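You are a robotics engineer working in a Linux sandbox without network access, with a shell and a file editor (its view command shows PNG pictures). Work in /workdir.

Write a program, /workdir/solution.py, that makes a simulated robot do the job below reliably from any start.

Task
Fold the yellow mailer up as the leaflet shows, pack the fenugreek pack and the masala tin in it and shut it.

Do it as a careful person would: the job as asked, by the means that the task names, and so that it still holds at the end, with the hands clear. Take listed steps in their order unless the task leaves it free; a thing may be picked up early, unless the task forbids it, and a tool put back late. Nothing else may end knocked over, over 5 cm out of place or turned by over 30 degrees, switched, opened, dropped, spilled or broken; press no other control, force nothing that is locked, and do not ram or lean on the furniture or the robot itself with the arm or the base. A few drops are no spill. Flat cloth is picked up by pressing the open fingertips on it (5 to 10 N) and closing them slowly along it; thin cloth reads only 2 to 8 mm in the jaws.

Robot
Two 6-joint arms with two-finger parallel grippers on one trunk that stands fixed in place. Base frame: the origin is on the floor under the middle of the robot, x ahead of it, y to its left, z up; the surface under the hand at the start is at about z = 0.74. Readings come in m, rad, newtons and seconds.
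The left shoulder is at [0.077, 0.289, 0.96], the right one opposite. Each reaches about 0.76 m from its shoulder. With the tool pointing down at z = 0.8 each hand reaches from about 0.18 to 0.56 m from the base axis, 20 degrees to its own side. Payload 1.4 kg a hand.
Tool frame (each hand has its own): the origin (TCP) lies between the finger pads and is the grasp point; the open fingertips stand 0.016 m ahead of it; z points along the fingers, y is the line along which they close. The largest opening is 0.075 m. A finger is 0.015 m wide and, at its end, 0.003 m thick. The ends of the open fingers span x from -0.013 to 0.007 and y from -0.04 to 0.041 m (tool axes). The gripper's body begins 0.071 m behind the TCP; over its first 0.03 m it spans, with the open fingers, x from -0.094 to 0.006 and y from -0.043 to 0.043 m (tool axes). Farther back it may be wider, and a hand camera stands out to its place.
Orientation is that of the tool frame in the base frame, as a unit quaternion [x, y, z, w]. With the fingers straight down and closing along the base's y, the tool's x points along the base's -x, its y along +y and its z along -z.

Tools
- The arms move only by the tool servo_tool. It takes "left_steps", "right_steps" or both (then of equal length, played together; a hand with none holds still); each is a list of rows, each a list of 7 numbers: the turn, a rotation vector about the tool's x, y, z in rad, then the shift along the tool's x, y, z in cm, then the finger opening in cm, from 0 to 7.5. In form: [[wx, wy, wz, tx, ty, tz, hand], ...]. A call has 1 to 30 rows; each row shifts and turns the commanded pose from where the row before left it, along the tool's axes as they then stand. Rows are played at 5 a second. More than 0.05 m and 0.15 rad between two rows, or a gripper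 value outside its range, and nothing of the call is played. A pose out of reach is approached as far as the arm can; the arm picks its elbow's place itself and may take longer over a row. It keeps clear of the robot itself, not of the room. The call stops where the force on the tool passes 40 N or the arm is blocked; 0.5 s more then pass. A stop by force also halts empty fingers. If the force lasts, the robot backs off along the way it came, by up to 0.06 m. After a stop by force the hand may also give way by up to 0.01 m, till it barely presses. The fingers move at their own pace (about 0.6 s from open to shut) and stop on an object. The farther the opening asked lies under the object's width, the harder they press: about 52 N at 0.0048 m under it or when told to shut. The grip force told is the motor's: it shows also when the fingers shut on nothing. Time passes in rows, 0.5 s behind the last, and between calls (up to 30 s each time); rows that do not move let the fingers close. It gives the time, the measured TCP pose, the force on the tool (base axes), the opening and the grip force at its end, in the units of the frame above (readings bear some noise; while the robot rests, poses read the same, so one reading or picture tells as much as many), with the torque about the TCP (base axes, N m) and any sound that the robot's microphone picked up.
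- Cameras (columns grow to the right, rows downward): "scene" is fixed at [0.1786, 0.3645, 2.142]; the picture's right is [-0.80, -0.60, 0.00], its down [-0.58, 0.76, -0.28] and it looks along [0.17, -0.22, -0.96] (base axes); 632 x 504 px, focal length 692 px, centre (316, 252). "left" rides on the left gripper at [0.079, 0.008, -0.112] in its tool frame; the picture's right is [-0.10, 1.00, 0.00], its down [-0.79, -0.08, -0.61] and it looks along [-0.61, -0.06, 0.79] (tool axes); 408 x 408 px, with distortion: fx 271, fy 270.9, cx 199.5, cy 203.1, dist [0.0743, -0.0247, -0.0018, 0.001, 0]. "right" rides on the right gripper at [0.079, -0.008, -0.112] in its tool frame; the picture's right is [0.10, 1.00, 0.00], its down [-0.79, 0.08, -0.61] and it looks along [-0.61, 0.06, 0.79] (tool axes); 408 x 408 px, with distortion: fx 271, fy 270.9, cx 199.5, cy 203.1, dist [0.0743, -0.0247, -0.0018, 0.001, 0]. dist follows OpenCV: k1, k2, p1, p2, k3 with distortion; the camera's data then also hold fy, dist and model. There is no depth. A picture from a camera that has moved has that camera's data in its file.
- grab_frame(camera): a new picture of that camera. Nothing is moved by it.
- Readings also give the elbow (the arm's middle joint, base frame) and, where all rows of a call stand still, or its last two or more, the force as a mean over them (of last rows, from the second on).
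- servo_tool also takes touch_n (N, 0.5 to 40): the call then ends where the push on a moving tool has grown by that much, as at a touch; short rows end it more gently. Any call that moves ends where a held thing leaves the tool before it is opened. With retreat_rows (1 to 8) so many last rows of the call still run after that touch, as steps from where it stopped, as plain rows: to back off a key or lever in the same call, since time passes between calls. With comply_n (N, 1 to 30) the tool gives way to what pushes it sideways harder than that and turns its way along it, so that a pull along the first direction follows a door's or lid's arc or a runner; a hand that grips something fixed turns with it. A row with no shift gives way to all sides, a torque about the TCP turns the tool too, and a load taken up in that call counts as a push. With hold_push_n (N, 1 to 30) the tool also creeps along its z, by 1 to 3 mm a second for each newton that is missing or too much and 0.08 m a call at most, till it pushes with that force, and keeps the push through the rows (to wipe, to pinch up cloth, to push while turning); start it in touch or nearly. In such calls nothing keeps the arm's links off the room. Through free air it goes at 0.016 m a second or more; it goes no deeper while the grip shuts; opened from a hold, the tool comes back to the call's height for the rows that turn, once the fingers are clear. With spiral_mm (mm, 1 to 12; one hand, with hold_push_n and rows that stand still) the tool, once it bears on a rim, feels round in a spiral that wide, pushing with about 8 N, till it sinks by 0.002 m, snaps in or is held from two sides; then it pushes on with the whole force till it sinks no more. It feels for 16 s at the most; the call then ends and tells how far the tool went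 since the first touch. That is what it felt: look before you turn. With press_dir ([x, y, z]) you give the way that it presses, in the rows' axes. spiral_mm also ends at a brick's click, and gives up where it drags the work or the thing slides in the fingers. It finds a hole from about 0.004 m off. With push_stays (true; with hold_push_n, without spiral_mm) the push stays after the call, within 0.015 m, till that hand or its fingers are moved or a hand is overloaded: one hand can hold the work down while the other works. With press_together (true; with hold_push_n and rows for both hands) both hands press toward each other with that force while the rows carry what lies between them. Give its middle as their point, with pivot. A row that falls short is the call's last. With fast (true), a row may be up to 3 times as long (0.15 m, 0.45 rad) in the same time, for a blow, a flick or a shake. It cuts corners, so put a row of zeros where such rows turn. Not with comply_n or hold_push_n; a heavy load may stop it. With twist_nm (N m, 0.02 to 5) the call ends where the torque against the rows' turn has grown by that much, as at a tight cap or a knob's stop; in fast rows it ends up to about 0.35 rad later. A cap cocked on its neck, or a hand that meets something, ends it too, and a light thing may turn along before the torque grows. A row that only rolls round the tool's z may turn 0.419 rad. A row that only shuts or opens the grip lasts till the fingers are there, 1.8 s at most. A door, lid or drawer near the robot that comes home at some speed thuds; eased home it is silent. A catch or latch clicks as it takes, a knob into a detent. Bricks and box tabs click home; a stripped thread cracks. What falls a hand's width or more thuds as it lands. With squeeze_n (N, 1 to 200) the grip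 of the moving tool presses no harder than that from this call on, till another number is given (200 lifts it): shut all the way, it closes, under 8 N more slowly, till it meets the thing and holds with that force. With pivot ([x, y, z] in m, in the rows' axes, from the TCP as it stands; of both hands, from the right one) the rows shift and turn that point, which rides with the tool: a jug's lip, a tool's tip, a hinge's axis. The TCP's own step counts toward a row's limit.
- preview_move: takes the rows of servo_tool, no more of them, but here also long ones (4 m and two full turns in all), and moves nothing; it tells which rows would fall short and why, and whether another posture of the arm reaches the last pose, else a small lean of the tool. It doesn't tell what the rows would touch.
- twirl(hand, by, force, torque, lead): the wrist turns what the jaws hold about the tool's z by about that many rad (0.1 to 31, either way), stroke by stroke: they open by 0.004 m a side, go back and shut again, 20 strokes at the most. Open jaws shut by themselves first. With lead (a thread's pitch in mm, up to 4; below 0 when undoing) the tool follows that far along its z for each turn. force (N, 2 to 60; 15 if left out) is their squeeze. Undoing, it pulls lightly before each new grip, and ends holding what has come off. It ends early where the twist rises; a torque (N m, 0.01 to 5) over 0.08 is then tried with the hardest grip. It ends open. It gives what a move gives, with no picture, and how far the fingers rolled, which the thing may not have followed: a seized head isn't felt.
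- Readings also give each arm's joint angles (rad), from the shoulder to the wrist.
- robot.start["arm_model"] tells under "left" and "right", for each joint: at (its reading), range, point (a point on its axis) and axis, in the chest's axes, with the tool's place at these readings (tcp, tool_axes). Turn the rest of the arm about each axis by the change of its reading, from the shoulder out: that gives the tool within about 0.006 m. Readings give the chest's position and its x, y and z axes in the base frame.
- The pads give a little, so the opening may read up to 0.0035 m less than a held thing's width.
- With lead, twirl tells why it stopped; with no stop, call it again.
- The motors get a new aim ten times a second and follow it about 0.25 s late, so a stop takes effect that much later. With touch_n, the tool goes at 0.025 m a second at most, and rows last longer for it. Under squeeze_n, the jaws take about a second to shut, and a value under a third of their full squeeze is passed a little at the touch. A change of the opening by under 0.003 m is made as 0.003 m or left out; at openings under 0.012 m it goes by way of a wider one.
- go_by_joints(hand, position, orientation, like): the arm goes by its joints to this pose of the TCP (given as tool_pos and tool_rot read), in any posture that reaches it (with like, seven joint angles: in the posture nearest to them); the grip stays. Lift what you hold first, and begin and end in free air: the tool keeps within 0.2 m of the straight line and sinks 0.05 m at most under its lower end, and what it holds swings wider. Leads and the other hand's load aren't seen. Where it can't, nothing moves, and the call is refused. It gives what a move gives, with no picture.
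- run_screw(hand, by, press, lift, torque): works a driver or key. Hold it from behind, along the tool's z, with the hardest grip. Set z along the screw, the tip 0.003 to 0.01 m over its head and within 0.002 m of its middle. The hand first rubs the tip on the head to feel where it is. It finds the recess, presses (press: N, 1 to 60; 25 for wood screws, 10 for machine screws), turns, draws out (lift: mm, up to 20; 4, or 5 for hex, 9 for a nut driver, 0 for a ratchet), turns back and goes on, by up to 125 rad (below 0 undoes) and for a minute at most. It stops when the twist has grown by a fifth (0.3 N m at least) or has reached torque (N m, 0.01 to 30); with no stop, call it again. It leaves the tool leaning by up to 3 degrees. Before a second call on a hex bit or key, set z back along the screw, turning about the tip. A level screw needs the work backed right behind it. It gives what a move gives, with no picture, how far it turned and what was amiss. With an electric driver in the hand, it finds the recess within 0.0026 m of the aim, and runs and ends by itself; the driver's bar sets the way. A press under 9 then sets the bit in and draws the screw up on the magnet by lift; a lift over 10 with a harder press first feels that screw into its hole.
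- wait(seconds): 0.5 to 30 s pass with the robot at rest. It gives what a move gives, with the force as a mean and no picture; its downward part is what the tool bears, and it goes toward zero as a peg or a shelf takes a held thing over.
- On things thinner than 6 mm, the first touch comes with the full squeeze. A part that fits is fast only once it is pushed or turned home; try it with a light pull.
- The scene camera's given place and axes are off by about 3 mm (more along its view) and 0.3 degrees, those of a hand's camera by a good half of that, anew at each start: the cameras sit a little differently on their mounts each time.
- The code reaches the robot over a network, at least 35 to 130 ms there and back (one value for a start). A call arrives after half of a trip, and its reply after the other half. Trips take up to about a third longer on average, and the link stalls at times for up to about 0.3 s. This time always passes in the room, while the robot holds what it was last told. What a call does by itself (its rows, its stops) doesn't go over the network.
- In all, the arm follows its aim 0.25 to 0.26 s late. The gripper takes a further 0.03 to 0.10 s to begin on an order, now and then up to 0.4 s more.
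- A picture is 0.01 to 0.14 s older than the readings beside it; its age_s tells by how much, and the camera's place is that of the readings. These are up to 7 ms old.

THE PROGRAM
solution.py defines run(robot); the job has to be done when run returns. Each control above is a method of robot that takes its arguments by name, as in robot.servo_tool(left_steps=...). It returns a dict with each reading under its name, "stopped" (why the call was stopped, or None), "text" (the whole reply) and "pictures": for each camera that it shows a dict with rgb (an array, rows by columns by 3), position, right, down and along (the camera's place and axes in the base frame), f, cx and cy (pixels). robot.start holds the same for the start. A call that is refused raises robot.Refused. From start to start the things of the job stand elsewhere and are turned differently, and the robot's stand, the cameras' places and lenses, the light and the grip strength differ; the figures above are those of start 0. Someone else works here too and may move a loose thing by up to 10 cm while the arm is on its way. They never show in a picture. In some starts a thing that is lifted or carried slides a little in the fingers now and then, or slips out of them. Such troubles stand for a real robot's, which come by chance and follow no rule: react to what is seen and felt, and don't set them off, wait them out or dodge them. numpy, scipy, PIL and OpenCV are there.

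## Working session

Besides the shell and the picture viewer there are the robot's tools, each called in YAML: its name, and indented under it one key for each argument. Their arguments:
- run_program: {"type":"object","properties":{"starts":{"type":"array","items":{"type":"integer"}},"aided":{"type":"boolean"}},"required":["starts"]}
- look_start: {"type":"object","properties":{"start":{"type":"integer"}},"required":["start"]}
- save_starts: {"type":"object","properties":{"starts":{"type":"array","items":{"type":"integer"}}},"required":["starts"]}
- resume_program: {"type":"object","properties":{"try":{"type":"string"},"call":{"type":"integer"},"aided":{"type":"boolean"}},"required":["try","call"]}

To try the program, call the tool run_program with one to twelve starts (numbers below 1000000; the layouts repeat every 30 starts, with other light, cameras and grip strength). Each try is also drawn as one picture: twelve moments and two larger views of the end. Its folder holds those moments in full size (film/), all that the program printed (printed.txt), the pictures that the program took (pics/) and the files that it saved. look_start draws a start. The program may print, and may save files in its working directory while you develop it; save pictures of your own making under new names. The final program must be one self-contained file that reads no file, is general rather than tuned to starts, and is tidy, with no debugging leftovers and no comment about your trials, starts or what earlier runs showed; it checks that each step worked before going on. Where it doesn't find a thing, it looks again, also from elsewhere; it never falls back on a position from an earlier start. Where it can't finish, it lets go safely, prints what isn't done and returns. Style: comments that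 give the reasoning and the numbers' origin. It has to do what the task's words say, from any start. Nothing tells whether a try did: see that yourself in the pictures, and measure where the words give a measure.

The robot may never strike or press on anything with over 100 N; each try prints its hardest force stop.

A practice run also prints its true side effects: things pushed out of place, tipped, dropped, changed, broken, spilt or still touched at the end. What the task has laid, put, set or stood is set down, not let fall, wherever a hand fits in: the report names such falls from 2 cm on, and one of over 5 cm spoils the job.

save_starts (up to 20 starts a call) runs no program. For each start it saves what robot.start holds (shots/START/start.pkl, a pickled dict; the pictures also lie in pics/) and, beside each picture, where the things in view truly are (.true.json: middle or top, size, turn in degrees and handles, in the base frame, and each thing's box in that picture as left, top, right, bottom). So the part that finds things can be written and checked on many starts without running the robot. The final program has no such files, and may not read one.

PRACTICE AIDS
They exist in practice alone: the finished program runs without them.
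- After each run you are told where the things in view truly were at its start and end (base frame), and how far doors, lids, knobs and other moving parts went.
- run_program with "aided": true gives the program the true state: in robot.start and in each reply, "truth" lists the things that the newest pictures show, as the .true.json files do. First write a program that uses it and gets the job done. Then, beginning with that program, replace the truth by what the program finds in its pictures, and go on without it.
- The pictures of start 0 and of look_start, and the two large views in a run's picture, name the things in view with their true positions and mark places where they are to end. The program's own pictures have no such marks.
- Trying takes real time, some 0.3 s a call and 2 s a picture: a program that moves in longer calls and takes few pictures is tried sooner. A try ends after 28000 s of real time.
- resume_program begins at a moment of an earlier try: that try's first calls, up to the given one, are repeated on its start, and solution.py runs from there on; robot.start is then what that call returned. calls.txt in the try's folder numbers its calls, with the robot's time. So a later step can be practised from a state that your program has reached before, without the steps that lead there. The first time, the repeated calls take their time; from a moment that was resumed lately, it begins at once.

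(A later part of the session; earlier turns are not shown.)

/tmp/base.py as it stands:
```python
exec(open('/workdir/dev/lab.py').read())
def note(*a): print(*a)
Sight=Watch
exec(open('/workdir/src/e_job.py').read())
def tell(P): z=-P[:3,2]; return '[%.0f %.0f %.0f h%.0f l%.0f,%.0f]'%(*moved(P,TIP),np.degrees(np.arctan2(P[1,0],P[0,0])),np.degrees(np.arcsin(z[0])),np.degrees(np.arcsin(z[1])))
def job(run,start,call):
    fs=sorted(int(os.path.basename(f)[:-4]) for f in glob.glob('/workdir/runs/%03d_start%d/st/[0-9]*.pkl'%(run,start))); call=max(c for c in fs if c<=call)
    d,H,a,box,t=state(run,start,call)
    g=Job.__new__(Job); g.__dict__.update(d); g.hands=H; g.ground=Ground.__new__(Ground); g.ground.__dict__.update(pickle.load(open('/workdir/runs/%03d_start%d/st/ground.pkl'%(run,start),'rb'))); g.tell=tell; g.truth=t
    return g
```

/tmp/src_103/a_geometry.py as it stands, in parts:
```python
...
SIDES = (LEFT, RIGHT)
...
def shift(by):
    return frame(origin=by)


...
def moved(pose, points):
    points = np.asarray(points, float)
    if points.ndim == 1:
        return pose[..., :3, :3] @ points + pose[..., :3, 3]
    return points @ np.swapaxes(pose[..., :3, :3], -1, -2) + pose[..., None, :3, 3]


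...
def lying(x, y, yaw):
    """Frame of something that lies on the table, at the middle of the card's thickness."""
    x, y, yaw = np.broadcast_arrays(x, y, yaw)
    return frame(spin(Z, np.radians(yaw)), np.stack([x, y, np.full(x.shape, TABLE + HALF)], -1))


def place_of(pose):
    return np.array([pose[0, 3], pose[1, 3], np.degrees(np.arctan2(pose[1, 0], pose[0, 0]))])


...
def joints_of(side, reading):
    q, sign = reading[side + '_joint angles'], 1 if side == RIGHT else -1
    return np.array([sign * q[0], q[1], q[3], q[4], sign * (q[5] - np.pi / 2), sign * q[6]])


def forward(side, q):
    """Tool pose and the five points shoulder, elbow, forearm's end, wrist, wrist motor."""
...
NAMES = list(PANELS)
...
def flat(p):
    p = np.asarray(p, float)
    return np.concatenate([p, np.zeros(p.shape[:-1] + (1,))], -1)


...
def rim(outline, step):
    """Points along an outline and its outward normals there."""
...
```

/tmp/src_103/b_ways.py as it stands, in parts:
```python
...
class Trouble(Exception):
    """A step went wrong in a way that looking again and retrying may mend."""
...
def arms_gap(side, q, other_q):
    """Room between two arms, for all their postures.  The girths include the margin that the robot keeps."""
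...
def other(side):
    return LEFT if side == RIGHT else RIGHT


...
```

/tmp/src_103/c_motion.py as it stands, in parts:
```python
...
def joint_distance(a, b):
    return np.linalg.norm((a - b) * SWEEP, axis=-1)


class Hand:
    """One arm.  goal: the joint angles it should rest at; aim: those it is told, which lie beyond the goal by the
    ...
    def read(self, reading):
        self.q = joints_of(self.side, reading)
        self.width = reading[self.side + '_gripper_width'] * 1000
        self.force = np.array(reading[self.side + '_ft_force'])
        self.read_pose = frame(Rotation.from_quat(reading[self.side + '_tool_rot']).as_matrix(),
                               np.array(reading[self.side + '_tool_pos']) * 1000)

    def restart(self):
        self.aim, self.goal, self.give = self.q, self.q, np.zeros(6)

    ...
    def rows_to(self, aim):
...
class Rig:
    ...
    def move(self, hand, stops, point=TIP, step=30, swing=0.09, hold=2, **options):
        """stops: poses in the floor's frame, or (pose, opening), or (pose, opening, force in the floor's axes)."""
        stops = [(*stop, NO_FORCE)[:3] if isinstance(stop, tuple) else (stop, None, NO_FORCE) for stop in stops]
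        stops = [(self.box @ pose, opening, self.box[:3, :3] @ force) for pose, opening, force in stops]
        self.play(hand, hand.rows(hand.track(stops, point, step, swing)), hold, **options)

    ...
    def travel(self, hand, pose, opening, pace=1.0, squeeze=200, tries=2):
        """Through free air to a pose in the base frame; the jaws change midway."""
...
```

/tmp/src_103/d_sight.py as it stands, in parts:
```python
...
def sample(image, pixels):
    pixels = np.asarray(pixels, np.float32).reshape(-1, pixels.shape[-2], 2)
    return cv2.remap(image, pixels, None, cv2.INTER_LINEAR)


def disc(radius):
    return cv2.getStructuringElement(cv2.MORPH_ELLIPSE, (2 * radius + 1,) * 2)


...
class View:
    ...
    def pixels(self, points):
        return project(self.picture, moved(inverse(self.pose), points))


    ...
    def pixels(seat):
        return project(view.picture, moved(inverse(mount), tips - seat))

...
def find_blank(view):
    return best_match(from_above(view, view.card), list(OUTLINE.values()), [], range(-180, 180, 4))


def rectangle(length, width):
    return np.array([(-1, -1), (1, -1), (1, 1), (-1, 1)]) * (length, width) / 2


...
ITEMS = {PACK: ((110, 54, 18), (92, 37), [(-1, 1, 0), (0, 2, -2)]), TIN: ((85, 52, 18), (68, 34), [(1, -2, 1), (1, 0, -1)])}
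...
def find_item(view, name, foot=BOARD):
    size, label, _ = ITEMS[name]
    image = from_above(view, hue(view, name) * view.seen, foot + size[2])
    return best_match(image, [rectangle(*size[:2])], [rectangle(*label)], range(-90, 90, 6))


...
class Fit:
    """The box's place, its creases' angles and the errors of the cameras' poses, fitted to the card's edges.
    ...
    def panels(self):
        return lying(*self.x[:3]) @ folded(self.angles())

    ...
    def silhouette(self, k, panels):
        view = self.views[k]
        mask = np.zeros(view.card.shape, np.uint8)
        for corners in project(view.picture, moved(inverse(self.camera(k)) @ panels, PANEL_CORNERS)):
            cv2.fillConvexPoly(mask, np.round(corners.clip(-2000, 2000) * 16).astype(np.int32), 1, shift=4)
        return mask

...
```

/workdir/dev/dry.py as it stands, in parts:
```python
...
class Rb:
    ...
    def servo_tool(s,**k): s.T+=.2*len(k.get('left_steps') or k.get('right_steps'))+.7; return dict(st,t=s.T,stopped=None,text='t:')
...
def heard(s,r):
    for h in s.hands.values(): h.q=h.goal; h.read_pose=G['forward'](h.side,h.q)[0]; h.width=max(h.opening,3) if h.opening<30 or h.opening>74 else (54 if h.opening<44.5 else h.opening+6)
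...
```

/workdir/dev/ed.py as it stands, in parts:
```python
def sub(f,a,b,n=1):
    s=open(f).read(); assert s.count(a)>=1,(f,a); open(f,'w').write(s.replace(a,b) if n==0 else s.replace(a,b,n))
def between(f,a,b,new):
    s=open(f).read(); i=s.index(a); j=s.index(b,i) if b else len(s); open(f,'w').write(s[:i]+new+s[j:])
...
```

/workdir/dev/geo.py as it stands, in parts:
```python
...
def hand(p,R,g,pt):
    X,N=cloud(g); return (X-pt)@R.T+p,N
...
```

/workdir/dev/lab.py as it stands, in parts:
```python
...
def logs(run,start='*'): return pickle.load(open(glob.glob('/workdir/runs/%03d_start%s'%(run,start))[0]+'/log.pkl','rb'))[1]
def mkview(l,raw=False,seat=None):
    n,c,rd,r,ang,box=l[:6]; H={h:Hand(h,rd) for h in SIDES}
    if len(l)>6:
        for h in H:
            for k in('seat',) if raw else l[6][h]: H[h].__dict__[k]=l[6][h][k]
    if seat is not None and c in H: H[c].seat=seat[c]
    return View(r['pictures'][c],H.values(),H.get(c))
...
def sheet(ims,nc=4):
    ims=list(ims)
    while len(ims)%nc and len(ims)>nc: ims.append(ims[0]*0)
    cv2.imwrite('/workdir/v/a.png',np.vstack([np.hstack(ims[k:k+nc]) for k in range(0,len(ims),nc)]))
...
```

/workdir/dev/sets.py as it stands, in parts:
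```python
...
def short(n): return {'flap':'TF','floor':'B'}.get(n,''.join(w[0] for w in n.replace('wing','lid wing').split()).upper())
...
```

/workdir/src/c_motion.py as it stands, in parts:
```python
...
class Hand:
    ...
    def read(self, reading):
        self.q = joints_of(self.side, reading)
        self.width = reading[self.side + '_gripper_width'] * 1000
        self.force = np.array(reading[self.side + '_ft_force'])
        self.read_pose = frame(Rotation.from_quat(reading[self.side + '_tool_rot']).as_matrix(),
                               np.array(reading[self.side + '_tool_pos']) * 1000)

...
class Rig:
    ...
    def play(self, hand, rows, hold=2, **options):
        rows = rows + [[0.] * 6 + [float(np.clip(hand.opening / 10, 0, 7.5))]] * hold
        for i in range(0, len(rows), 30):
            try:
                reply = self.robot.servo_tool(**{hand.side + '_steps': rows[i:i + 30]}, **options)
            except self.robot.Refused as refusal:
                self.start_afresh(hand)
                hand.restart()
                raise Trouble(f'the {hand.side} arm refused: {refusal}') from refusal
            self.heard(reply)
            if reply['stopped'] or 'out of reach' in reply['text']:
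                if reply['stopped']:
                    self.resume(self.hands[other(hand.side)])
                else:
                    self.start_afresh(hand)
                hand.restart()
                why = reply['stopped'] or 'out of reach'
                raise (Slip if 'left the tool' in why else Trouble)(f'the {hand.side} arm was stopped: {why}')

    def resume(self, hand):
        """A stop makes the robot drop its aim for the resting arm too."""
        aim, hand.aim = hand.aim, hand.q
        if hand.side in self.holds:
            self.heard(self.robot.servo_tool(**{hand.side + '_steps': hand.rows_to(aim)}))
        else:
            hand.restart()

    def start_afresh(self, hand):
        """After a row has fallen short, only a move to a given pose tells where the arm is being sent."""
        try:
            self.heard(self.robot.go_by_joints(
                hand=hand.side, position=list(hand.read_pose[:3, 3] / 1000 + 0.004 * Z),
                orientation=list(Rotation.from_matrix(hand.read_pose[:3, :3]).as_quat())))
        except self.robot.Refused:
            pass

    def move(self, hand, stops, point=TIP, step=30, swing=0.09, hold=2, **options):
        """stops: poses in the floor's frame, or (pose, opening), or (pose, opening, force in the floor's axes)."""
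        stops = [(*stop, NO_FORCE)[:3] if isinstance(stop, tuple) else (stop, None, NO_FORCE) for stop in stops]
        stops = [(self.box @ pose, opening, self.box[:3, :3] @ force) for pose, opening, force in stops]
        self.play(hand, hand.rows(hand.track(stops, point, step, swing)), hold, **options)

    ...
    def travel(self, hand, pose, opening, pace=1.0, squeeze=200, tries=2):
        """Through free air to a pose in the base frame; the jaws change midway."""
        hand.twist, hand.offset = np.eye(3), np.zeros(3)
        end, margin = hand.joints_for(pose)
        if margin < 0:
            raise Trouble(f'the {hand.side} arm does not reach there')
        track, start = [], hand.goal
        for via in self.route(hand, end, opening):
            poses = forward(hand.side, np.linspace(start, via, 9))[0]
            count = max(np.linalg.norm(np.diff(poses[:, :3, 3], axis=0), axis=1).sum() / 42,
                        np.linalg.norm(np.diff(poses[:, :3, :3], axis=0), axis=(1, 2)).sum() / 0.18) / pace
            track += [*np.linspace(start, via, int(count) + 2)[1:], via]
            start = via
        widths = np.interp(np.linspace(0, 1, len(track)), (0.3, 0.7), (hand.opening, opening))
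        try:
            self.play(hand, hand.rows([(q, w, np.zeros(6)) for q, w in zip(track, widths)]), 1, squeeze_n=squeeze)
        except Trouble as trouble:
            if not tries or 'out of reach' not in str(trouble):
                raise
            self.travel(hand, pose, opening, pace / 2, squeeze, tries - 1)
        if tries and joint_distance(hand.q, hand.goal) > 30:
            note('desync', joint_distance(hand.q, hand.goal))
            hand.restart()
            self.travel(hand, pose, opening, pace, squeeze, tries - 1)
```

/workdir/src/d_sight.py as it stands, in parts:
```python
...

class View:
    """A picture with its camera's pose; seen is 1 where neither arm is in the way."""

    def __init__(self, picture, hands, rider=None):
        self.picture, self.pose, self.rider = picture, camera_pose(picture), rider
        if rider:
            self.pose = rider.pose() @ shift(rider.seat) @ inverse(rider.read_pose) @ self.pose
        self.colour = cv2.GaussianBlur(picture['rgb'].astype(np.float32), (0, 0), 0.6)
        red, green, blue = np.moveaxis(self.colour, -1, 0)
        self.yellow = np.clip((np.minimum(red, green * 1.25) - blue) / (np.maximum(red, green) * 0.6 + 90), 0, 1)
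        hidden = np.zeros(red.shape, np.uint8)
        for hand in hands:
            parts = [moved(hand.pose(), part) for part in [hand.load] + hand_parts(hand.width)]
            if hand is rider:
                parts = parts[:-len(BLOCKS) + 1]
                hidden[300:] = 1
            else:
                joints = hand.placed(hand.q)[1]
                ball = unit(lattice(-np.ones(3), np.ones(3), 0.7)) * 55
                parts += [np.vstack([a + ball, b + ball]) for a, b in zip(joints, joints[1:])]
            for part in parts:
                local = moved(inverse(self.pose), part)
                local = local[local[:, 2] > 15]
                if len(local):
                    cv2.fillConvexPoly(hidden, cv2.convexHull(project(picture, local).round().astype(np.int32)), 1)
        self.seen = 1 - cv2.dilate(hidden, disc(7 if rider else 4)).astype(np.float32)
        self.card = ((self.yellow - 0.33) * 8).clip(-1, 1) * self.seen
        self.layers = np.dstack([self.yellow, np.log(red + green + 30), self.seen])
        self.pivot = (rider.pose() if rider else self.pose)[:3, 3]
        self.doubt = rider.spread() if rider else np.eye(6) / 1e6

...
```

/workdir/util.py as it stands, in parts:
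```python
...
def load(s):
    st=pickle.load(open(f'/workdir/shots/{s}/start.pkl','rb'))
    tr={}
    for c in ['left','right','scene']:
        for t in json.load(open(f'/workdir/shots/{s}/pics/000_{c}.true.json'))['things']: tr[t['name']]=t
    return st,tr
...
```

```bash
cd /workdir; cat dev/ed.py; cat dev/lab.py | head -60; cat dev/d_aid.py; grep -n "go_by\|class \|def " dev/dry.py; grep -n "def joints_of" -A6 src/a_geometry.py
```

```text
def sub(f,a,b,n=1):
    s=open(f).read(); assert s.count(a)>=1,(f,a); open(f,'w').write(s.replace(a,b) if n==0 else s.replace(a,b,n))
def between(f,a,b,new):
    s=open(f).read(); i=s.index(a); j=s.index(b,i) if b else len(s); open(f,'w').write(s[:i]+new+s[j:])
A,B,C,D,E,F,XX='src/a_geometry.py','src/b_ways.py','src/c_motion.py','src/d_sight.py','src/e_job.py','dev/d_aid.py','dev/x.py'
W='src/d_watch.py'
import sys,time,pickle,glob,os; sys.path[:0]=['/workdir/dev','/workdir']
exec(''.join(open('/workdir/src/'+f).read() for f in('a_geometry.py','b_ways.py','c_motion.py','d_sight.py','d_watch.py')))
np.set_printoptions(precision=1,suppress=True,linewidth=170)
def logs(run,start='*'): return pickle.load(open(glob.glob('/workdir/runs/%03d_start%s'%(run,start))[0]+'/log.pkl','rb'))[1]
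def mkview(l,raw=False,seat=None):
    n,c,rd,r,ang,box=l[:6]; H={h:Hand(h,rd) for h in SIDES}
    if len(l)>6:
        for h in H:
            for k in('seat',) if raw else l[6][h]: H[h].__dict__[k]=l[6][h][k]
    if seat is not None and c in H: H[c].seat=seat[c]
    return View(r['pictures'][c],H.values(),H.get(c))
def draw(f,k,zoom=1,crop=None):
    v=f.views[k]; P=f.panels(); own,spots,across,inside=f.edges(k,P); im=v.picture['rgb'][...,::-1].copy(); im=(255*(im/255.)**.8).astype(np.uint8); im[v.seen<.5]//=2
    q=project(v.picture,moved(inverse(f.camera(k)),carried(P,own,spots))); o=np.zeros(2)
    if not v.rider:
        c=project(v.picture,moved(inverse(f.camera(k)),P[0,:3,3]+(30,0,30))); zoom=408/(v.picture['f']/np.linalg.norm(P[0,:3,3]-v.pose[:3,3])*560); o=204-c*zoom
    elif zoom!=1: o=204-q.mean(0)*zoom
    im=cv2.warpAffine(im,np.array([[zoom,0,o[0]],[0,zoom,o[1]]],float),(408,408),flags=cv2.INTER_CUBIC)
    if len(own):
        found,clear,_,_=f.measure(k,P,(own,spots,across,inside),2)
        for p,a,b,i in zip(q*zoom+o,found,clear,inside): cv2.circle(im,tuple(p.round().astype(int).tolist()),1,((255,0,0) if i else (0,160,0)) if b>.5 and abs(a)<1.5 else (0,0,255),-1)
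    return im
def sheet(ims,nc=4):
    ims=list(ims)
    while len(ims)%nc and len(ims)>nc: ims.append(ims[0]*0)
    cv2.imwrite('/workdir/v/a.png',np.vstack([np.hstack(ims[k:k+nc]) for k in range(0,len(ims),nc)]))
def state(run,start,call):
    d,hs,(a,t)=pickle.load(open('/workdir/runs/%03d_start%d/st/%d.pkl'%(run,start,call),'rb')); H={}
    for h in hs: H[h]=Hand.__new__(Hand); H[h].__dict__.update(hs[h])
    m=t['yellow mailer']; box=shift(d['off'] if d.get('off') is not None else np.zeros(3))@lying(m['centre'][0]*1000,m['centre'][1]*1000,m['yaw'])
    return d,H,a,box,t
def contacts(run,start,call,side,far=4):
    d,H,a,box,t=state(run,start,call); h=H[side]; P=folded(a); tip=moved(inverse(box)@h.pose(),TIP); goal=moved(inverse(box)@h.placed(h.goal)[0],TIP)
    print(call,'tip',tip,'goal',goal,'z',-(inverse(box)@h.pose())[:3,2]*90)
    E=np.vstack([SHUT_EDGES,BULK])
    for i,n in enumerate(NAMES):
        l=moved(inverse(box@P[i])@h.pose(),E); dist=np.hypot(np.maximum(outside(n,l),0),np.maximum(abs(l[:,2])-1.5,0))
        k=np.flatnonzero(dist<far)
        if len(k): print('   ',n,a.get(n),'n',len(k),'min %.1f'%dist.min(),'at',l[dist.argmin()],'tool',E[dist.argmin()],'u-range',l[k,0].min().round(),l[k,0].max().round(),'z',l[k,2].min().round(),l[k,2].max().round())
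# ---- development stand-in for the sight layer: box pose and angles from the truth
import sys,os,glob,pickle; sys.path.insert(0,'/workdir')
sys.path.insert(0,'/workdir/dev')
import card as _card, vis0 as _vis
np.set_printoptions(precision=1,suppress=True,linewidth=170)
_out=open('out.txt','w'); LOG=[]
def note(*a): print(*[x for x in a if x is not None],file=_out,flush=True)
def _short(n): return ''.join(w[0] for w in n.split()).upper()
def _old(n): return {'flap':'TF','floor':'B'}.get(n,_short(n.replace('wing','lid wing')))
class Spy:
    def __init__(s,robot): s.r=robot; s.start=robot.start; s.Refused=robot.Refused; s.n=0; s.ang={}; s.things={}; s.box=None; s.tilt=None; s.take(robot.start); s.last=robot.start
    def take(s,r):
        for t in r.get('truth',[]):
            k=t['name'].replace('yellow mailer ','').replace('lid wing','wing').replace('tuck ',''); s.things[k]=t
            if 'now' in t: s.ang[k]=t['now']
            if k=='yellow mailer': s.tilt=t.get('tilt'); s.z=t['centre'][2]*1000; fl=s.ang['floor']=(s.tilt or 0)*((s.tilt or 0)>6); s.box=lying(t['centre'][0]*1000,t['centre'][1]*1000,t['yaw'])@shift((0,-61.5*(1-cos(fl)),0))
    def __getattr__(s,k):
        def call(**kw):
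            r=getattr(s.r,k)(**kw); s.n+=1; s.take(r)
            if k=='grab_frame': LOG.append((s.n,kw['camera'],{a:b for a,b in s.last.items() if a!='pictures'},r,dict(s.ang),s.box))
            else:
                s.last=r; extra=[l for l in r['text'].split('\n') if not l.startswith(('t:','left_','right_','left joints','right joints','chest','stops so'))]
                if extra or r['stopped']: note(s.n,'!!',extra)
            return r
        return call
def dryview(st):
    pic=dict(st['pictures']['scene']); v=View(pic,[Hand(h,st) for h in SIDES]); box=lying(*find_blank(v)[1])
    m=cv2.dilate((v.seen<.5).astype(np.uint8),disc(6))>0; ring=v.pixels(moved(box,np.array([(-200,180,0),(200,180,0),(-160,290,0),(160,290,0),(-210,110,0),(210,110,0.)])))
    pic['rgb']=pic['rgb'].copy(); pic['rgb'][m&(v.yellow<.4)]=np.median(sample(pic['rgb'],ring[None])[0],0)
    v=View(pic,[]); v.yellow=View(st['pictures']['scene'],[]).yellow; return v
class Sight(Watch):
    loud=True; said={}; off=None
    def keep(s):
        os.makedirs('st',exist_ok=True); d={k:v for k,v in s.__dict__.items() if k not in('robot','hands','ground')}
        if getattr(s,'dry',0): return
        if s.ground is not None and not os.path.exists('ground.pkl'+str(id(s.ground))): open('ground.pkl'+str(id(s.ground)),'w'); pickle.dump(s.ground.__dict__,open('st/ground.pkl','wb'))
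        pickle.dump((d,{h:v.__dict__ for h,v in s.hands.items()},(s.robot.ang,s.robot.things)),open('st/%d.pkl'%s.robot.n,'wb'))
    def load(s,run,call,start='*'):
        d,hs,(a,t)=pickle.load(open(glob.glob('/workdir/runs/%03d_start%s'%(run,start))[0]+'/st/%d.pkl'%call,'rb')); s.__dict__.update(d)
        s.ground=Ground.__new__(Ground); s.ground.__dict__.update(pickle.load(open(glob.glob('/workdir/runs/%03d_start%s'%(run,start))[0]+'/st/ground.pkl','rb')))
        for h in hs: s.hands[h].__dict__.update(hs[h])
        s.clicks=0; s.robot.ang=dict(a); s.robot.things=t; s.robot.n=call; s.robot.box=s.box; s.robot.take(s.robot.start); s.said={}
    def tell(s,P): z=-P[:3,2]; return '[%.0f %.0f %.0f h%.0f l%.0f,%.0f]'%(*moved(P,TIP),np.degrees(np.arctan2(P[1,0],P[0,0])),np.degrees(np.arcsin(z[0])),np.degrees(np.arcsin(z[1])))
    def news(s):
        r=s.robot; o=[]
        if r.box is None: return ''
        d=place_of(inverse(s.box)@shift(np.zeros(3) if s.off is None else s.off)@r.box)
        if abs(d).max()>3.5: o.append('B(%.0f %.0f %.0f)'%tuple(d))
        if getattr(r,'tilt',None): o.append('tilt%s'%r.tilt)
        ch={k:v for k,v in r.ang.items() if abs(v-s.said.get(k,0))>1.5}; s.said={**s.said,**ch}
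        return ' '.join(o+['%s=%.0f'%(_old(k),v) for k,v in ch.items()])
    fine=0; snap=()
    def move(s,hand,stops,*a,**k):
        if s.fine and len(stops)>4 and not getattr(s,'dry',0):
            for i in range(0,len(stops),s.fine):
                s.move(hand,stops[i:i+s.fine],*a,**{**k,'hold':0})
                for c in s.snap: s.robot.grab_frame(camera=hand.side if c=='w' else c)
            return
        try: super().move(hand,stops,*a,**k)
        finally:
            s.keep(); n=s.news()
            if (s.loud and not getattr(s,'dry',0)) or ('=' in n and not getattr(s,'quiet',0)): note(s.robot.n,hand.side[0],'%.0f %.0f %.0f'%tuple(moved(s.at(hand),TIP)),'F %.0f %.0f %.0f'%tuple(hand.force@s.box[:3,:3]),'w%.0f'%hand.width,n)
    def travel(s,hand,*a,**k): n=s.robot.n; super().travel(hand,*a,**k); s.keep()
    def route(s,hand,end,opening):
        try:
            t=__import__('time').process_time(); w=super().route(hand,end,opening); t=__import__('time').process_time()-t
            if t>2 or len(w)>4: note(' route legs',len(w),'%.1f s'%t)
            return w
        except Trouble:
            th=moved(s.box,cloud(s.angles)); th=th[th[:,2]>TABLE+4]
            for q,w in((hand.goal,hand.opening),(end,opening)):
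                P,pt=hand.placed(q); loc=moved(inverse(P),th)
                note(' route',s.tell(inverse(s.box)@P),'room %.0f body %.0f finger %.0f links %.0f trunk %.0f joint %.0f arms %.0f'%(s.room(hand,q[None],cKDTree(th),np.array([w]))[0],body_gap(loc).min(),finger_gap(loc,w).min(),cKDTree(th).query(bones(pt)[6:])[0].min()-40,trunk_gap(P)+15,np.minimum(q-LOW,HIGH-q).min()*300,arms_gap(hand.side,q,s.hands[other(hand.side)].q)))
            raise
    def wait(s,t):
        super().wait(t); s.keep(); n=s.news()
        if '=' in n: note(s.robot.n,'wait',n)
    def view(s,camera):
        if getattr(s,'dry',0): return dryview(s.robot.start) if camera=='scene' else None
        v=super().view(camera); LOG[-1]+=({h:dict(x.__dict__) for h,x in s.hands.items()},s.box,dict(s.angles)); return v
    def wrong(s):
        r=s.robot
        if not r.ang: return ' '.join('%s~%.0f'%(_old(k),v) for k,v in s.angles.items() if abs(v-s.known0.get(k,0))>4)
        return ' '.join('!%s~%.0f/%.0f'%(_old(k),v,r.ang.get(k,0)) for k,v in s.angles.items() if abs(v-r.ang.get(k,0))>7 and not(k.endswith(WALL_PARTS[1:]) and s.locked(k.split()[0])))
    def survey(s,least=.5):
        if getattr(s,'dry',0):
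            s.angles={k:np.float64(v) for k,v in s.angles.items()}; s.loose=set(); s.robot.box=s.box; s.robot.ang.update(s.angles); f=True; note(s.robot.n,'==')
        else:
            s.known0=s.known; f=super().survey(least)
            if f and s.off is None and s.robot.box is not None: s.off=s.box[:3,3]-s.robot.box[:3,3]
            note(s.robot.n,'== t=%.0f'%s.robot.last['t'],place_of(s.box),'q%.0f'%(f.quality()*100) if f else 'NOFIT',s.news(),s.wrong(),*[n[0] for n in sorted(s.packed)])
        s.keep(); return f
    def truly(s,name):
        t=s.robot.things[name]; return shift(np.array(t['centre'])*1000-9*Z)@turn(Z,t['yaw'])
    def spot(s,name,camera,foot):
        if getattr(s,'dry',0): return s.truly(name)
        M=super().spot(name,camera,foot)
        if name in s.robot.things: note(' item seen',camera,M if M is None else place_of(inverse(s.truly(name))@M))
        return M
    def take_stock(s,v):
        if v is not None: super().take_stock(v)
    def look(s,hand):
        if getattr(s,'dry',0): return
        a,b=inverse(s.box)@hand.pose(),s.box; f=super().look(hand); s.keep(); d=moved(s.at(hand),TIP)-moved(a,TIP)
        if f is None or f.quality()<.6 or abs(d).max()>6: note(s.robot.n,'look',hand.side[0],d,'q%.0f of %d'%(f.quality()*100,len(f.met)) if f else 'NOFIT')
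    def play(s,hand,rows,*a,**k):
        super().play(hand,rows,*a,**k)
        if getattr(s,'hist',None) is not None: s.hist.append(((hand.goal-hand.q)@levers(hand.side,hand.q,TIP)@s.box[:3,:3]*1000).round().astype(int).tolist())
    def settle(s,hand,*a,**k):
        s.hist=[((hand.goal-hand.q)@levers(hand.side,hand.q,TIP)@s.box[:3,:3]*1000).round().astype(int).tolist()]; super().settle(hand,*a,**k)
        if len(s.hist)>2: note(s.robot.n,'settle',str(s.hist).replace(' ',''))
        s.hist=None
def which(g):
    from util import load
    p=[t for t in g.robot.start['truth'] if t['name']=='yellow mailer'][0]['centre'] if g.robot.start['truth'] else None
    return int(sys.argv[1]) if p is None else min(range(30),key=lambda s:min([np.linalg.norm(np.subtract(t['centre'],p)) for t in __import__('json').load(open(glob.glob('/workdir/shots/%d/pics/*scene.true.json'%s)[0]))['things'] if t['name']=='yellow mailer']+[9]))
6:class Rb:
8:    def servo_tool(s,**k): s.T+=.2*len(k.get('left_steps') or k.get('right_steps'))+.7; return dict(st,t=s.T,stopped=None,text='t:')
9:    def wait(s,seconds): s.T+=seconds; return dict(st,t=s.T,stopped=None,text='t:')
10:    def grab_frame(s,camera): return {'pictures':{camera:None}}
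11:def heard(s,r):
94:def joints_of(side, reading):
95-    q, sign = reading[side + '_joint angles'], 1 if side == RIGHT else -1
96-    return np.array([sign * q[0], q[1], q[3], q[4], sign * (q[5] - np.pi / 2), sign * q[6]])
97-
98-
99-def forward(side, q):
100-    """Tool pose and the five points shoulder, elbow, forearm's end, wrist, wrist motor."""
```

```bash
cd /workdir; cat dev/dry.py; cat > /tmp/e1.py <<'EOF'
exec(open('dev/ed.py').read())
# 1 desync
sub(C,"""        self.q = joints_of(self.side, reading)
""","""        self.angles = [float(angle) for angle in reading[self.side + '_joint angles']]
        self.q = joints_of(self.side, reading)
""")
between(C,"            except self.robot.Refused as refusal:","    def move(self, hand, stops",'''            except self.robot.Refused as refusal:
                self.start_afresh(hand)
                raise Trouble(f'the {hand.side} arm refused: {refusal}') from refusal
            self.heard(reply)
            if reply['stopped'] or 'out of reach' in reply['text']:
                self.start_afresh(hand)
                if reply['stopped']:
                    self.resume(self.hands[other(hand.side)])
                why = reply['stopped'] or 'out of reach'
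                raise (Slip if 'left the tool' in why else Trouble)(f'the {hand.side} arm was stopped: {why}')

    def start_afresh(self, hand):
        """Rows are steps from the robot's own aim, which is unknown after a stop or a row that fell short.  A move to
        a given pose, here the one that the arm is in, makes it known again."""
        hand.restart()
        pose = forward(hand.side, hand.q)[0]
        with suppress(self.robot.Refused):
            self.heard(self.robot.go_by_joints(hand=hand.side, position=list(pose[:3, 3] / 1000), like=hand.angles,
                                               orientation=list(Rotation.from_matrix(pose[:3, :3]).as_quat())))

    def resume(self, hand):
        """A stop makes the robot drop its aim for the resting arm too; one that holds the box takes its own up again."""
        aim, goal, give = hand.aim, hand.goal, hand.give
        self.start_afresh(hand)
        if hand.side in self.holds:
            hand.goal, hand.give = goal, give
            self.heard(self.robot.servo_tool(**{hand.side + '_steps': hand.rows_to(aim)}))

''')
between(C,"        if tries and joint_distance(hand.q, hand.goal) > 30:",None,'''        if tries and joint_distance(hand.q, hand.goal) > 13:
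            note('desync', joint_distance(hand.q, hand.goal))
            self.start_afresh(hand)
            self.travel(hand, pose, opening, pace, squeeze, tries - 1)
''')
sub(C,"""        if margin < 0:
            raise Trouble(f'the {hand.side} arm does not reach there')
        track, start""","""        if margin < 0:
            raise Trouble(f'the {hand.side} arm does not reach there')
        if arms_gap(hand.side, end, self.hands[other(hand.side)].q) < 0:
            raise Trouble(f'the {other(hand.side)} arm is in the way')
        track, start""")
# 2 vision
between(D,"        self.colour = cv2.GaussianBlur(picture['rgb']","        hidden = np.zeros","""        self.colour = balanced(cv2.GaussianBlur(picture['rgb'].astype(np.float32), (0, 0), 0.6))
        red, green, blue = np.moveaxis(self.colour, -1, 0)
        self.yellow = np.clip((np.minimum(red, green * 1.25) - blue) / (np.maximum(red, green) * 0.75 + 50), 0, 1)
""")
sub(D,"class View:",'''def balanced(colour):
    """A picture rid of its colour cast, taking what is light and pale in it, mostly the table, for grey."""
    pale = colour[(colour.min(-1) > 70) & (colour.max(-1) < 250) & (colour[..., 2] > 0.68 * colour[..., :2].max(-1))]
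    return colour / np.median(pale / pale.mean(1, keepdims=True), axis=0) if len(pale) > 1500 else colour


class View:''')
sub(D,"(self.yellow - 0.33) * 8","(self.yellow - 0.27) * 8")
EOF
python3 /tmp/e1.py
cat > /tmp/stray.py <<'EOF'
exec(open('/tmp/base.py').read())
out=[]
for s in map(int,sys.argv[1:]):
    L=logs(103,s); g=job(103,s,20)
    for l in L[8:]:
        if len(l)<9 or l[1]!='scene' or l[4].get('floor',0)>0: continue
        v=mkview(l); v.card*=1-g.clutter; ang={n:l[4].get(n,l[8][n]) for n in NAMES}; pl=place_of(shift(g.off)@l[5]); r=[]
        for d in ((0,0,0),(8,-6,2),(0,25,0),(-25,0,0),(35,-35,0)):
            f=Fit([v],pl+d,ang); m=f.silhouette(0,f.panels()); near=cv2.dilate(m,disc(40)); c=(v.card>0)*near
            r.append((c*(1-cv2.dilate(m,disc(6)))).sum()/max(c.sum(),1))
        out.append(r)
a=np.array(out)*100; print(len(a)); print(np.percentile(a,(1,5,50,95,99,100),axis=0))
EOF
python3 /tmp/stray.py 54 55 56 57 58 59 & python3 /tmp/stray.py 60 61 62 73 74 78; wait
```

```text
# dry run: an ideal robot; the card does not move
import sys,os,pickle,runpy,glob,time,numpy as np
os.makedirs('/tmp/dry%s'%sys.argv[1:2][0:1].__repr__().strip("[]'"),exist_ok=True); os.chdir('/tmp/dry%s'%sys.argv[1:2].__repr__().strip("[]'")); sys.path.insert(0,'/workdir')
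from util import load
G=runpy.run_path('/workdir/solution.py'); st,tr=load(int(sys.argv[1]) if len(sys.argv)>1 else 19); st['truth']=[]; st['t']=999*int(os.environ.get('RES',0))
class Rb:
    start=st; Refused=Exception; T=0
    def servo_tool(s,**k): s.T+=.2*len(k.get('left_steps') or k.get('right_steps'))+.7; return dict(st,t=s.T,stopped=None,text='t:')
    def wait(s,seconds): s.T+=seconds; return dict(st,t=s.T,stopped=None,text='t:')
    def grab_frame(s,camera): return {'pictures':{camera:None}}
def heard(s,r):
    for h in s.hands.values(): h.q=h.goal; h.read_pose=G['forward'](h.side,h.q)[0]; h.width=max(h.opening,3) if h.opening<30 or h.opening>74 else (54 if h.opening<44.5 else h.opening+6)
G['Rig'].heard=heard; G['Sight'].loud=False; G['Sight'].dry=True; rb=Rb(); t=time.time(); g=G['Job'](G['Spy'](rb))
g.robot.things={k:v for k,v in tr.items() if 'yellow' not in k}
try: G['main'](g); ok='dry ok'
except G["Trouble"] as e:
    import traceback; ok="TROUBLE %s"%e
print(''.join(l for l in open('out.txt') if '==' not in l and ' F ' not in l),end=''); print(ok,'%.0f s sim, %.0f s cpu'%(rb.T,time.time()-t))
202
[[ 0.   0.   1.   0.9  7.6]
 [ 0.   0.   1.6  2.9  7.6]
 [ 0.   1.   4.7  7.7 19.6]
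 [29.9 28.5 37.3 38.7 40.1]
 [37.1 35.1 46.4 47.7 48.3]
 [48.5 50.7 46.8 48.2 71.1]]
222
[[ 0.   0.   1.1  2.5  6.8]
 [ 0.   0.   1.5  3.2  8.6]
 [ 0.   0.2  3.8  6.8 18.1]
 [ 0.6  1.2  8.4 14.7 39.2]
 [ 1.9  2.8 12.7 22.7 62.7]
 [11.2 11.1 13.4 34.5 86.8]]
```

```bash
cd /workdir; cat > /tmp/stray2.py <<'EOF'
exec(open('/tmp/base.py').read())
ims=[]
for s in map(int,sys.argv[1:]):
    L=logs(103,s); g=job(103,s,20); out=[]
    for l in L[8:]:
        if len(l)<9 or l[1]!='scene' or l[4].get('floor',0)>0: continue
        v=mkview(l); v.card*=1-g.clutter; ang={n:l[4].get(n,l[8][n]) for n in NAMES}; pl=place_of(shift(g.off)@l[5])
        f=Fit([v],pl,ang); m=f.silhouette(0,f.panels()); near=cv2.dilate(m,disc(40)); c=(v.card>0)*near; st=(c*(1-cv2.dilate(m,disc(6))))
        out.append(round(100*st.sum()/max(c.sum(),1)))
        if out[-1]>10 and (not ims or last!=s):
            last=s; im=v.picture['rgb'][...,::-1].copy(); im2=im.copy(); im2[v.card>0]=(0,255,0); im2[st>0]=(0,0,255); ims+=[cv2.resize(x,(500,400)) for x in (im,im2)]
    print(s,out)
sheet(ims,2)
EOF
python3 /tmp/stray2.py 54 55 56 57 58 59
```

```text
54 [0, 0, 0, 0, 0, 0, 0, 0, 0, 0, 0, 0, 0, 0, 0, 0, 0, 0, 0, 0, 0, 0, 0, 0, 0, 0, 0, 0, 0, 0, 0, 0, 0, 0, 0, 0, 0, 0, 0, 0, 0, 0, 0, 0, 0, 0, 0, 0, 0, 0, 0, 0, 0]
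55 [1, 0, 0, 0, 0, 0, 0, 0, 0, 0, 0, 0, 0, 0, 0, 0, 0, 0, 0, 0, 0, 0, 0, 0, 0, 0, 0, 0, 0, 0, 0, 0, 0, 0, 0, 0, 0]
56 [0, 0, 0, 0, 0, 1, 1, 0, 0, 0, 0, 0, 0, 0, 0, 0, 0, 0, 0, 0, 0, 0, 0, 0, 0, 0, 0, 0, 10, 11, 0, 0, 0, 0, 0, 0]
57 [0, 0, 0, 0, 0, 0, 0, 0, 0, 0, 0, 0, 0, 0, 0, 0, 0, 0, 0, 0, 0, 0, 0, 0, 0, 0, 0, 1, 0, 1, 1, 0, 2, 0, 0, 0, 0, 0, 0, 0, 0]
58 [0, 0, 0, 0, 0, 0, 0, 0, 0, 0, 0, 0, 0, 0, 0, 0, 0, 0, 0, 0, 0, 0, 0, 0, 0, 0, 2, 0, 0, 0, 0, 0, 0, 0, 0, 0, 0]
59 [1, 0, 0, 0, 1, 0, 1, 0, 0, 0, 1, 0, 1, 0, 1, 0, 1, 1]
```

```bash
cd /workdir; python3 /tmp/stray2.py 60 61 62 73 74 78
```

```text
60 [0, 0, 0, 0, 0, 0, 0, 0, 0, 0, 0, 0, 0, 0, 0, 0, 0, 0, 0, 0, 0, 0, 0, 0, 0, 0, 0, 0, 0, 0, 0, 0, 0, 0, 0, 0, 0, 0]
61 [0, 0, 0, 0, 0, 0, 0, 0, 0, 0, 0, 0, 0, 0, 0, 0, 0, 0, 0, 0, 0, 0, 0, 0, 0, 0, 0, 0, 0, 0, 0]
62 []
73 [1, 1, 1, 1, 1, 1, 1, 1, 1, 1, 1, 1, 1, 1, 1, 1, 1, 1]
74 [1, 1, 3, 3, 3, 3, 3, 3, 0, 0, 0, 0, 1, 1, 1, 2, 3, 2, 4, 6, 4, 4, 4, 1, 1, 2, 4, 1, 3, 3, 5, 5, 10, 10, 2, 2, 21, 21, 20, 49, 20, 31, 20, 30, 30, 37, 30, 30, 31, 30, 30, 37, 30, 30, 37, 30, 30, 37, 30, 30, 31, 30, 29, 29, 29, 29]
78 [2, 1, 1, 0, 0, 0, 0, 2, 2, 2, 0, 2, 2, 0, 0, 1, 1, 1, 4, 0, 0, 0, 0, 0, 0, 0, 0, 0, 0, 0, 0, 0, 0, 0, 0, 0, 0, 0, 0, 0, 0, 0, 0, 0, 0, 0, 0, 0, 0]
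```

View /workdir/v/a.png

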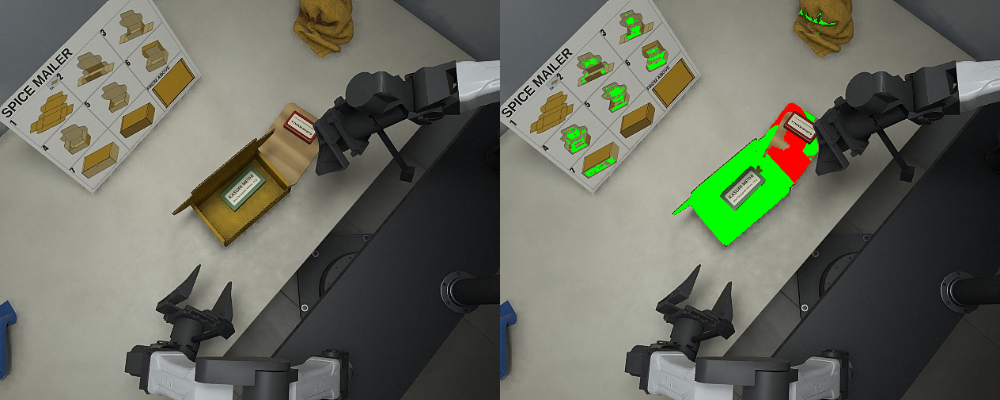

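```bash
cd /workdir; cat > /tmp/brd.py <<'EOF'
exec(open('/tmp/base.py').read())
from util import load
for s in range(30):
    st,tr=load(s); v=View(st['pictures']['scene'],[Hand(h,st) for h in SIDES]); b=[t for k,t in tr.items() if 'board' in k][0]; m=tr['yellow mailer']
    B=lying(b['centre'][0]*1000,b['centre'][1]*1000,b['yaw']); sz=np.array(b['size'][:2])*500-6
    p=v.pixels(moved(B,flat(rim(rectangle(*sz*2),5)[0])+8*Z))[None]; y=sample(v.yellow,p)[0][sample(v.seen,p)[0]>.5]
    sc,pl=find_blank(v); f=Fit([v],pl,{}); mk=f.silhouette(0,f.panels()); i=(cv2.erode(mk,disc(3))>0)&(v.seen>.5); o=(cv2.dilate(mk,disc(14))>cv2.dilate(mk,disc(4)))&(v.seen>.5)
    print(s,'board',np.percentile(y*100,(20,50,80)) if len(y) else None,'card',np.percentile(v.yellow[i]*100,(5,50)),'table',np.percentile(v.yellow[o]*100,(50,85)),'%.2f'%sc,(pl-(m['centre'][0]*1000,m['centre'][1]*1000,m['yaw'])),['%.2f'%find_item(v,n)[0] for n in ITEMS])
EOF
python3 /tmp/brd.py
```

```text
Traceback (most recent call last):
  File "/tmp/brd.py", line 4, in <module>
    st,tr=load(s); v=View(st['pictures']['scene'],[Hand(h,st) for h in SIDES]); b=[t for k,t in tr.items() if 'board' in k][0]; m=tr['yellow mailer']
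                                                                                  ~~~~~~~~~~~~~~~~~~~~~~~~~~~~~~~~~~~~~~~~~^^^
IndexError: list index out of range
```

```bash
cd /workdir; python3 -c "
from util import load
st,tr=load(14)
for k,t in tr.items():
    if 'yellow mailer ' not in k: print(k,t)
"; sed -i "s/b=\[t for k,t in tr.items() if 'board' in k\]\[0\]; //; s/^    B=lying.*/    c=[tr[n] for n in ITEMS]; B=lying(*np.mean([t['centre'][:2] for t in c],0)*1000,0)/; s/^    p=v.pixels.*/    p=v.pixels(moved(B,flat(lattice((-45,-45),(45,45),5))+8*Z))[None]; y=sample(v.yellow,p)[0]; col=sample(v.colour,p)[0]; y=y[(sample(v.seen,p)[0]>.5)\&(col[:,0]>1.05*col[:,1])\&(col[:,0]<1.4*col[:,1])\&(y>.12)]/" /tmp/brd.py; python3 /tmp/brd.py
```

```text
yellow mailer {'name': 'yellow mailer', 'centre': [0.416, 0.345, 0.741], 'size': [0.206, 0.123, 0.003], 'yaw': -95.0, 'tilt': 0, 'foot_top_z': [0.74, 0.743], 'box': [207, 176, 313, 283]}
fenugreek pack {'name': 'fenugreek pack', 'centre': [0.427, 0.004, 0.758], 'size': [0.11, 0.054, 0.018], 'yaw': 14.0, 'tilt': 0, 'foot_top_z': [0.749, 0.767], 'box': [320, 342, 399, 416]}
masala tin {'name': 'masala tin', 'centre': [0.45, -0.087, 0.758], 'size': [0.085, 0.052, 0.018], 'yaw': 14.0, 'tilt': 0, 'foot_top_z': [0.749, 0.767], 'box': [371, 392, 438, 457]}
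0 board [33.7 36.8 38.4] card [62.4 67.4] table [0.6 1.5] 0.61 [ 2. -2. -1.] ['0.62', '0.65']
1 board [28.4 30.8 32.2] card [59.7 65.3] table [0.4 1.1] 0.69 [-7.  3.  0.] ['0.67', '0.72']
2 board [36.6 39.9 41.7] card [62.1 68.4] table [6.8 7.5] 0.74 [ 13. -10.   3.] ['0.16', '0.14']
3 board [28.  29.9 31.3] card [61.7 67.9] table [0.4 1.3] 0.77 [ 0. -1.  0.] ['0.39', '0.62']
4 board [27.7 31.5 32.7] card [60.8 64.9] table [0.5 1.6] 0.86 [11.  5.  1.] ['0.57', '0.63']
5 board [24.3 26.2 27.2] card [60.3 66.3] table [0.1 0.9] 0.76 [3. 2. 0.] ['0.44', '0.42']
6 board [32.4 34.5 36.4] card [64.  67.9] table [0.6 1.4] 0.91 [ 5.  8. -1.] ['0.57', '0.57']
7 board [23.5 28.3 33. ] card [56.4 65.7] table [0.4 1.5] 0.72 [ 2. -7. -1.] ['0.13', '0.37']
8 board [33.5 36.7 38.2] card [61.8 66.6] table [0.1 1.3] 0.63 [-1.  2. -1.] ['0.62', '0.65']
9 board [23.8 25.9 27.2] card [61.3 65.5] table [0.4 1.8] 0.70 [ 3.  3. -1.] ['0.24', '0.70']
10 board [28.  30.1 31.8] card [63.3 67.5] table [0.6 1.7] 0.87 [6. 5. 1.] ['0.45', '0.52']
11 board [32.9 35.8 37.2] card [60.  64.9] table [0.2 1. ] 0.53 [-7.  8. -2.] ['0.59', '0.64']
12 board [31.2 34.7 36. ] card [65.3 69.1] table [4.  4.8] 0.89 [-6.  5. -1.] ['0.50', '0.49']
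13 board [28.5 29.9 31.5] card [59.7 65.2] table [0.  1.1] 0.62 [-1. -5. -1.] ['0.55', '0.64']
14 board [26.4 28.8 30.4] card [58.6 65.2] table [0.3 0.8] 0.87 [ 4. -5. -1.] ['0.57', '0.66']
15 board [29.7 32.6 33.8] card [58.1 65.3] table [0.7 1.6] 0.69 [ 2. -5.  1.] ['0.57', '0.68']
16 board [29.7 31.7 33.4] card [59.  63.6] table [0.7 1.7] 0.54 [ 8. -4.  1.] ['0.60', '0.58']
17 board [37.2 40.9 43. ] card [63.1 68.2] table [1.4 2.3] 0.88 [ 2. -1. -1.] ['0.54', '0.54']
18 board None card [57.4 64.4] table [0.5 1.3] 0.56 [ 9. -7.  1.] ['0.12', '0.16']
19 board [31.5 35.4 37. ] card [60.5 65.6] table [0.4 1.5] 0.61 [-6.  1.  0.] ['0.57', '0.46']
20 board [25.7 27.7 30.2] card [62.6 66.8] table [0.3 1.3] 0.78 [-5.  3.  1.] ['0.38', '0.61']
21 board [32.  35.2 36.6] card [60.8 65.2] table [0.1 0.9] 0.74 [-4.  7. -1.] ['0.64', '0.76']
22 board [34.1 37.7 39.2] card [59.4 66.6] table [0.  1.3] 0.66 [12.  9. -2.] ['0.62', '0.53']
23 board [31.4 34.  35.6] card [60.4 65.4] table [0.4 1.5] 0.60 [  6. -11.   2.] ['0.64', '0.66']
24 board None card [62.9 67.1] table [0.6 1.7] 0.58 [ 0. -4. -1.] ['0.18', '0.16']
25 board [28.3 31.8 33.2] card [60.8 65. ] table [0.3 1.2] 0.86 [3. 2. 1.] ['0.63', '0.30']
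26 board None card [67.  71.6] table [10.3 11.4] 0.72 [ 3. -8.  1.] ['0.13', '0.14']
27 board [18.1 35.2 43.7] card [65.2 71.1] table [11.2 12.2] 0.77 [ 3. -5.  2.] ['0.16', '0.33']
28 board [31.4 35.1 36.8] card [61.5 65.4] table [0.7 1.4] 0.89 [ 6.  2. -1.] ['0.57', '0.54']
29 board None card [63.2 67.9] table [1.8 3.1] 0.73 [ 1. -7.  0.] ['0.14', '0.13']
```

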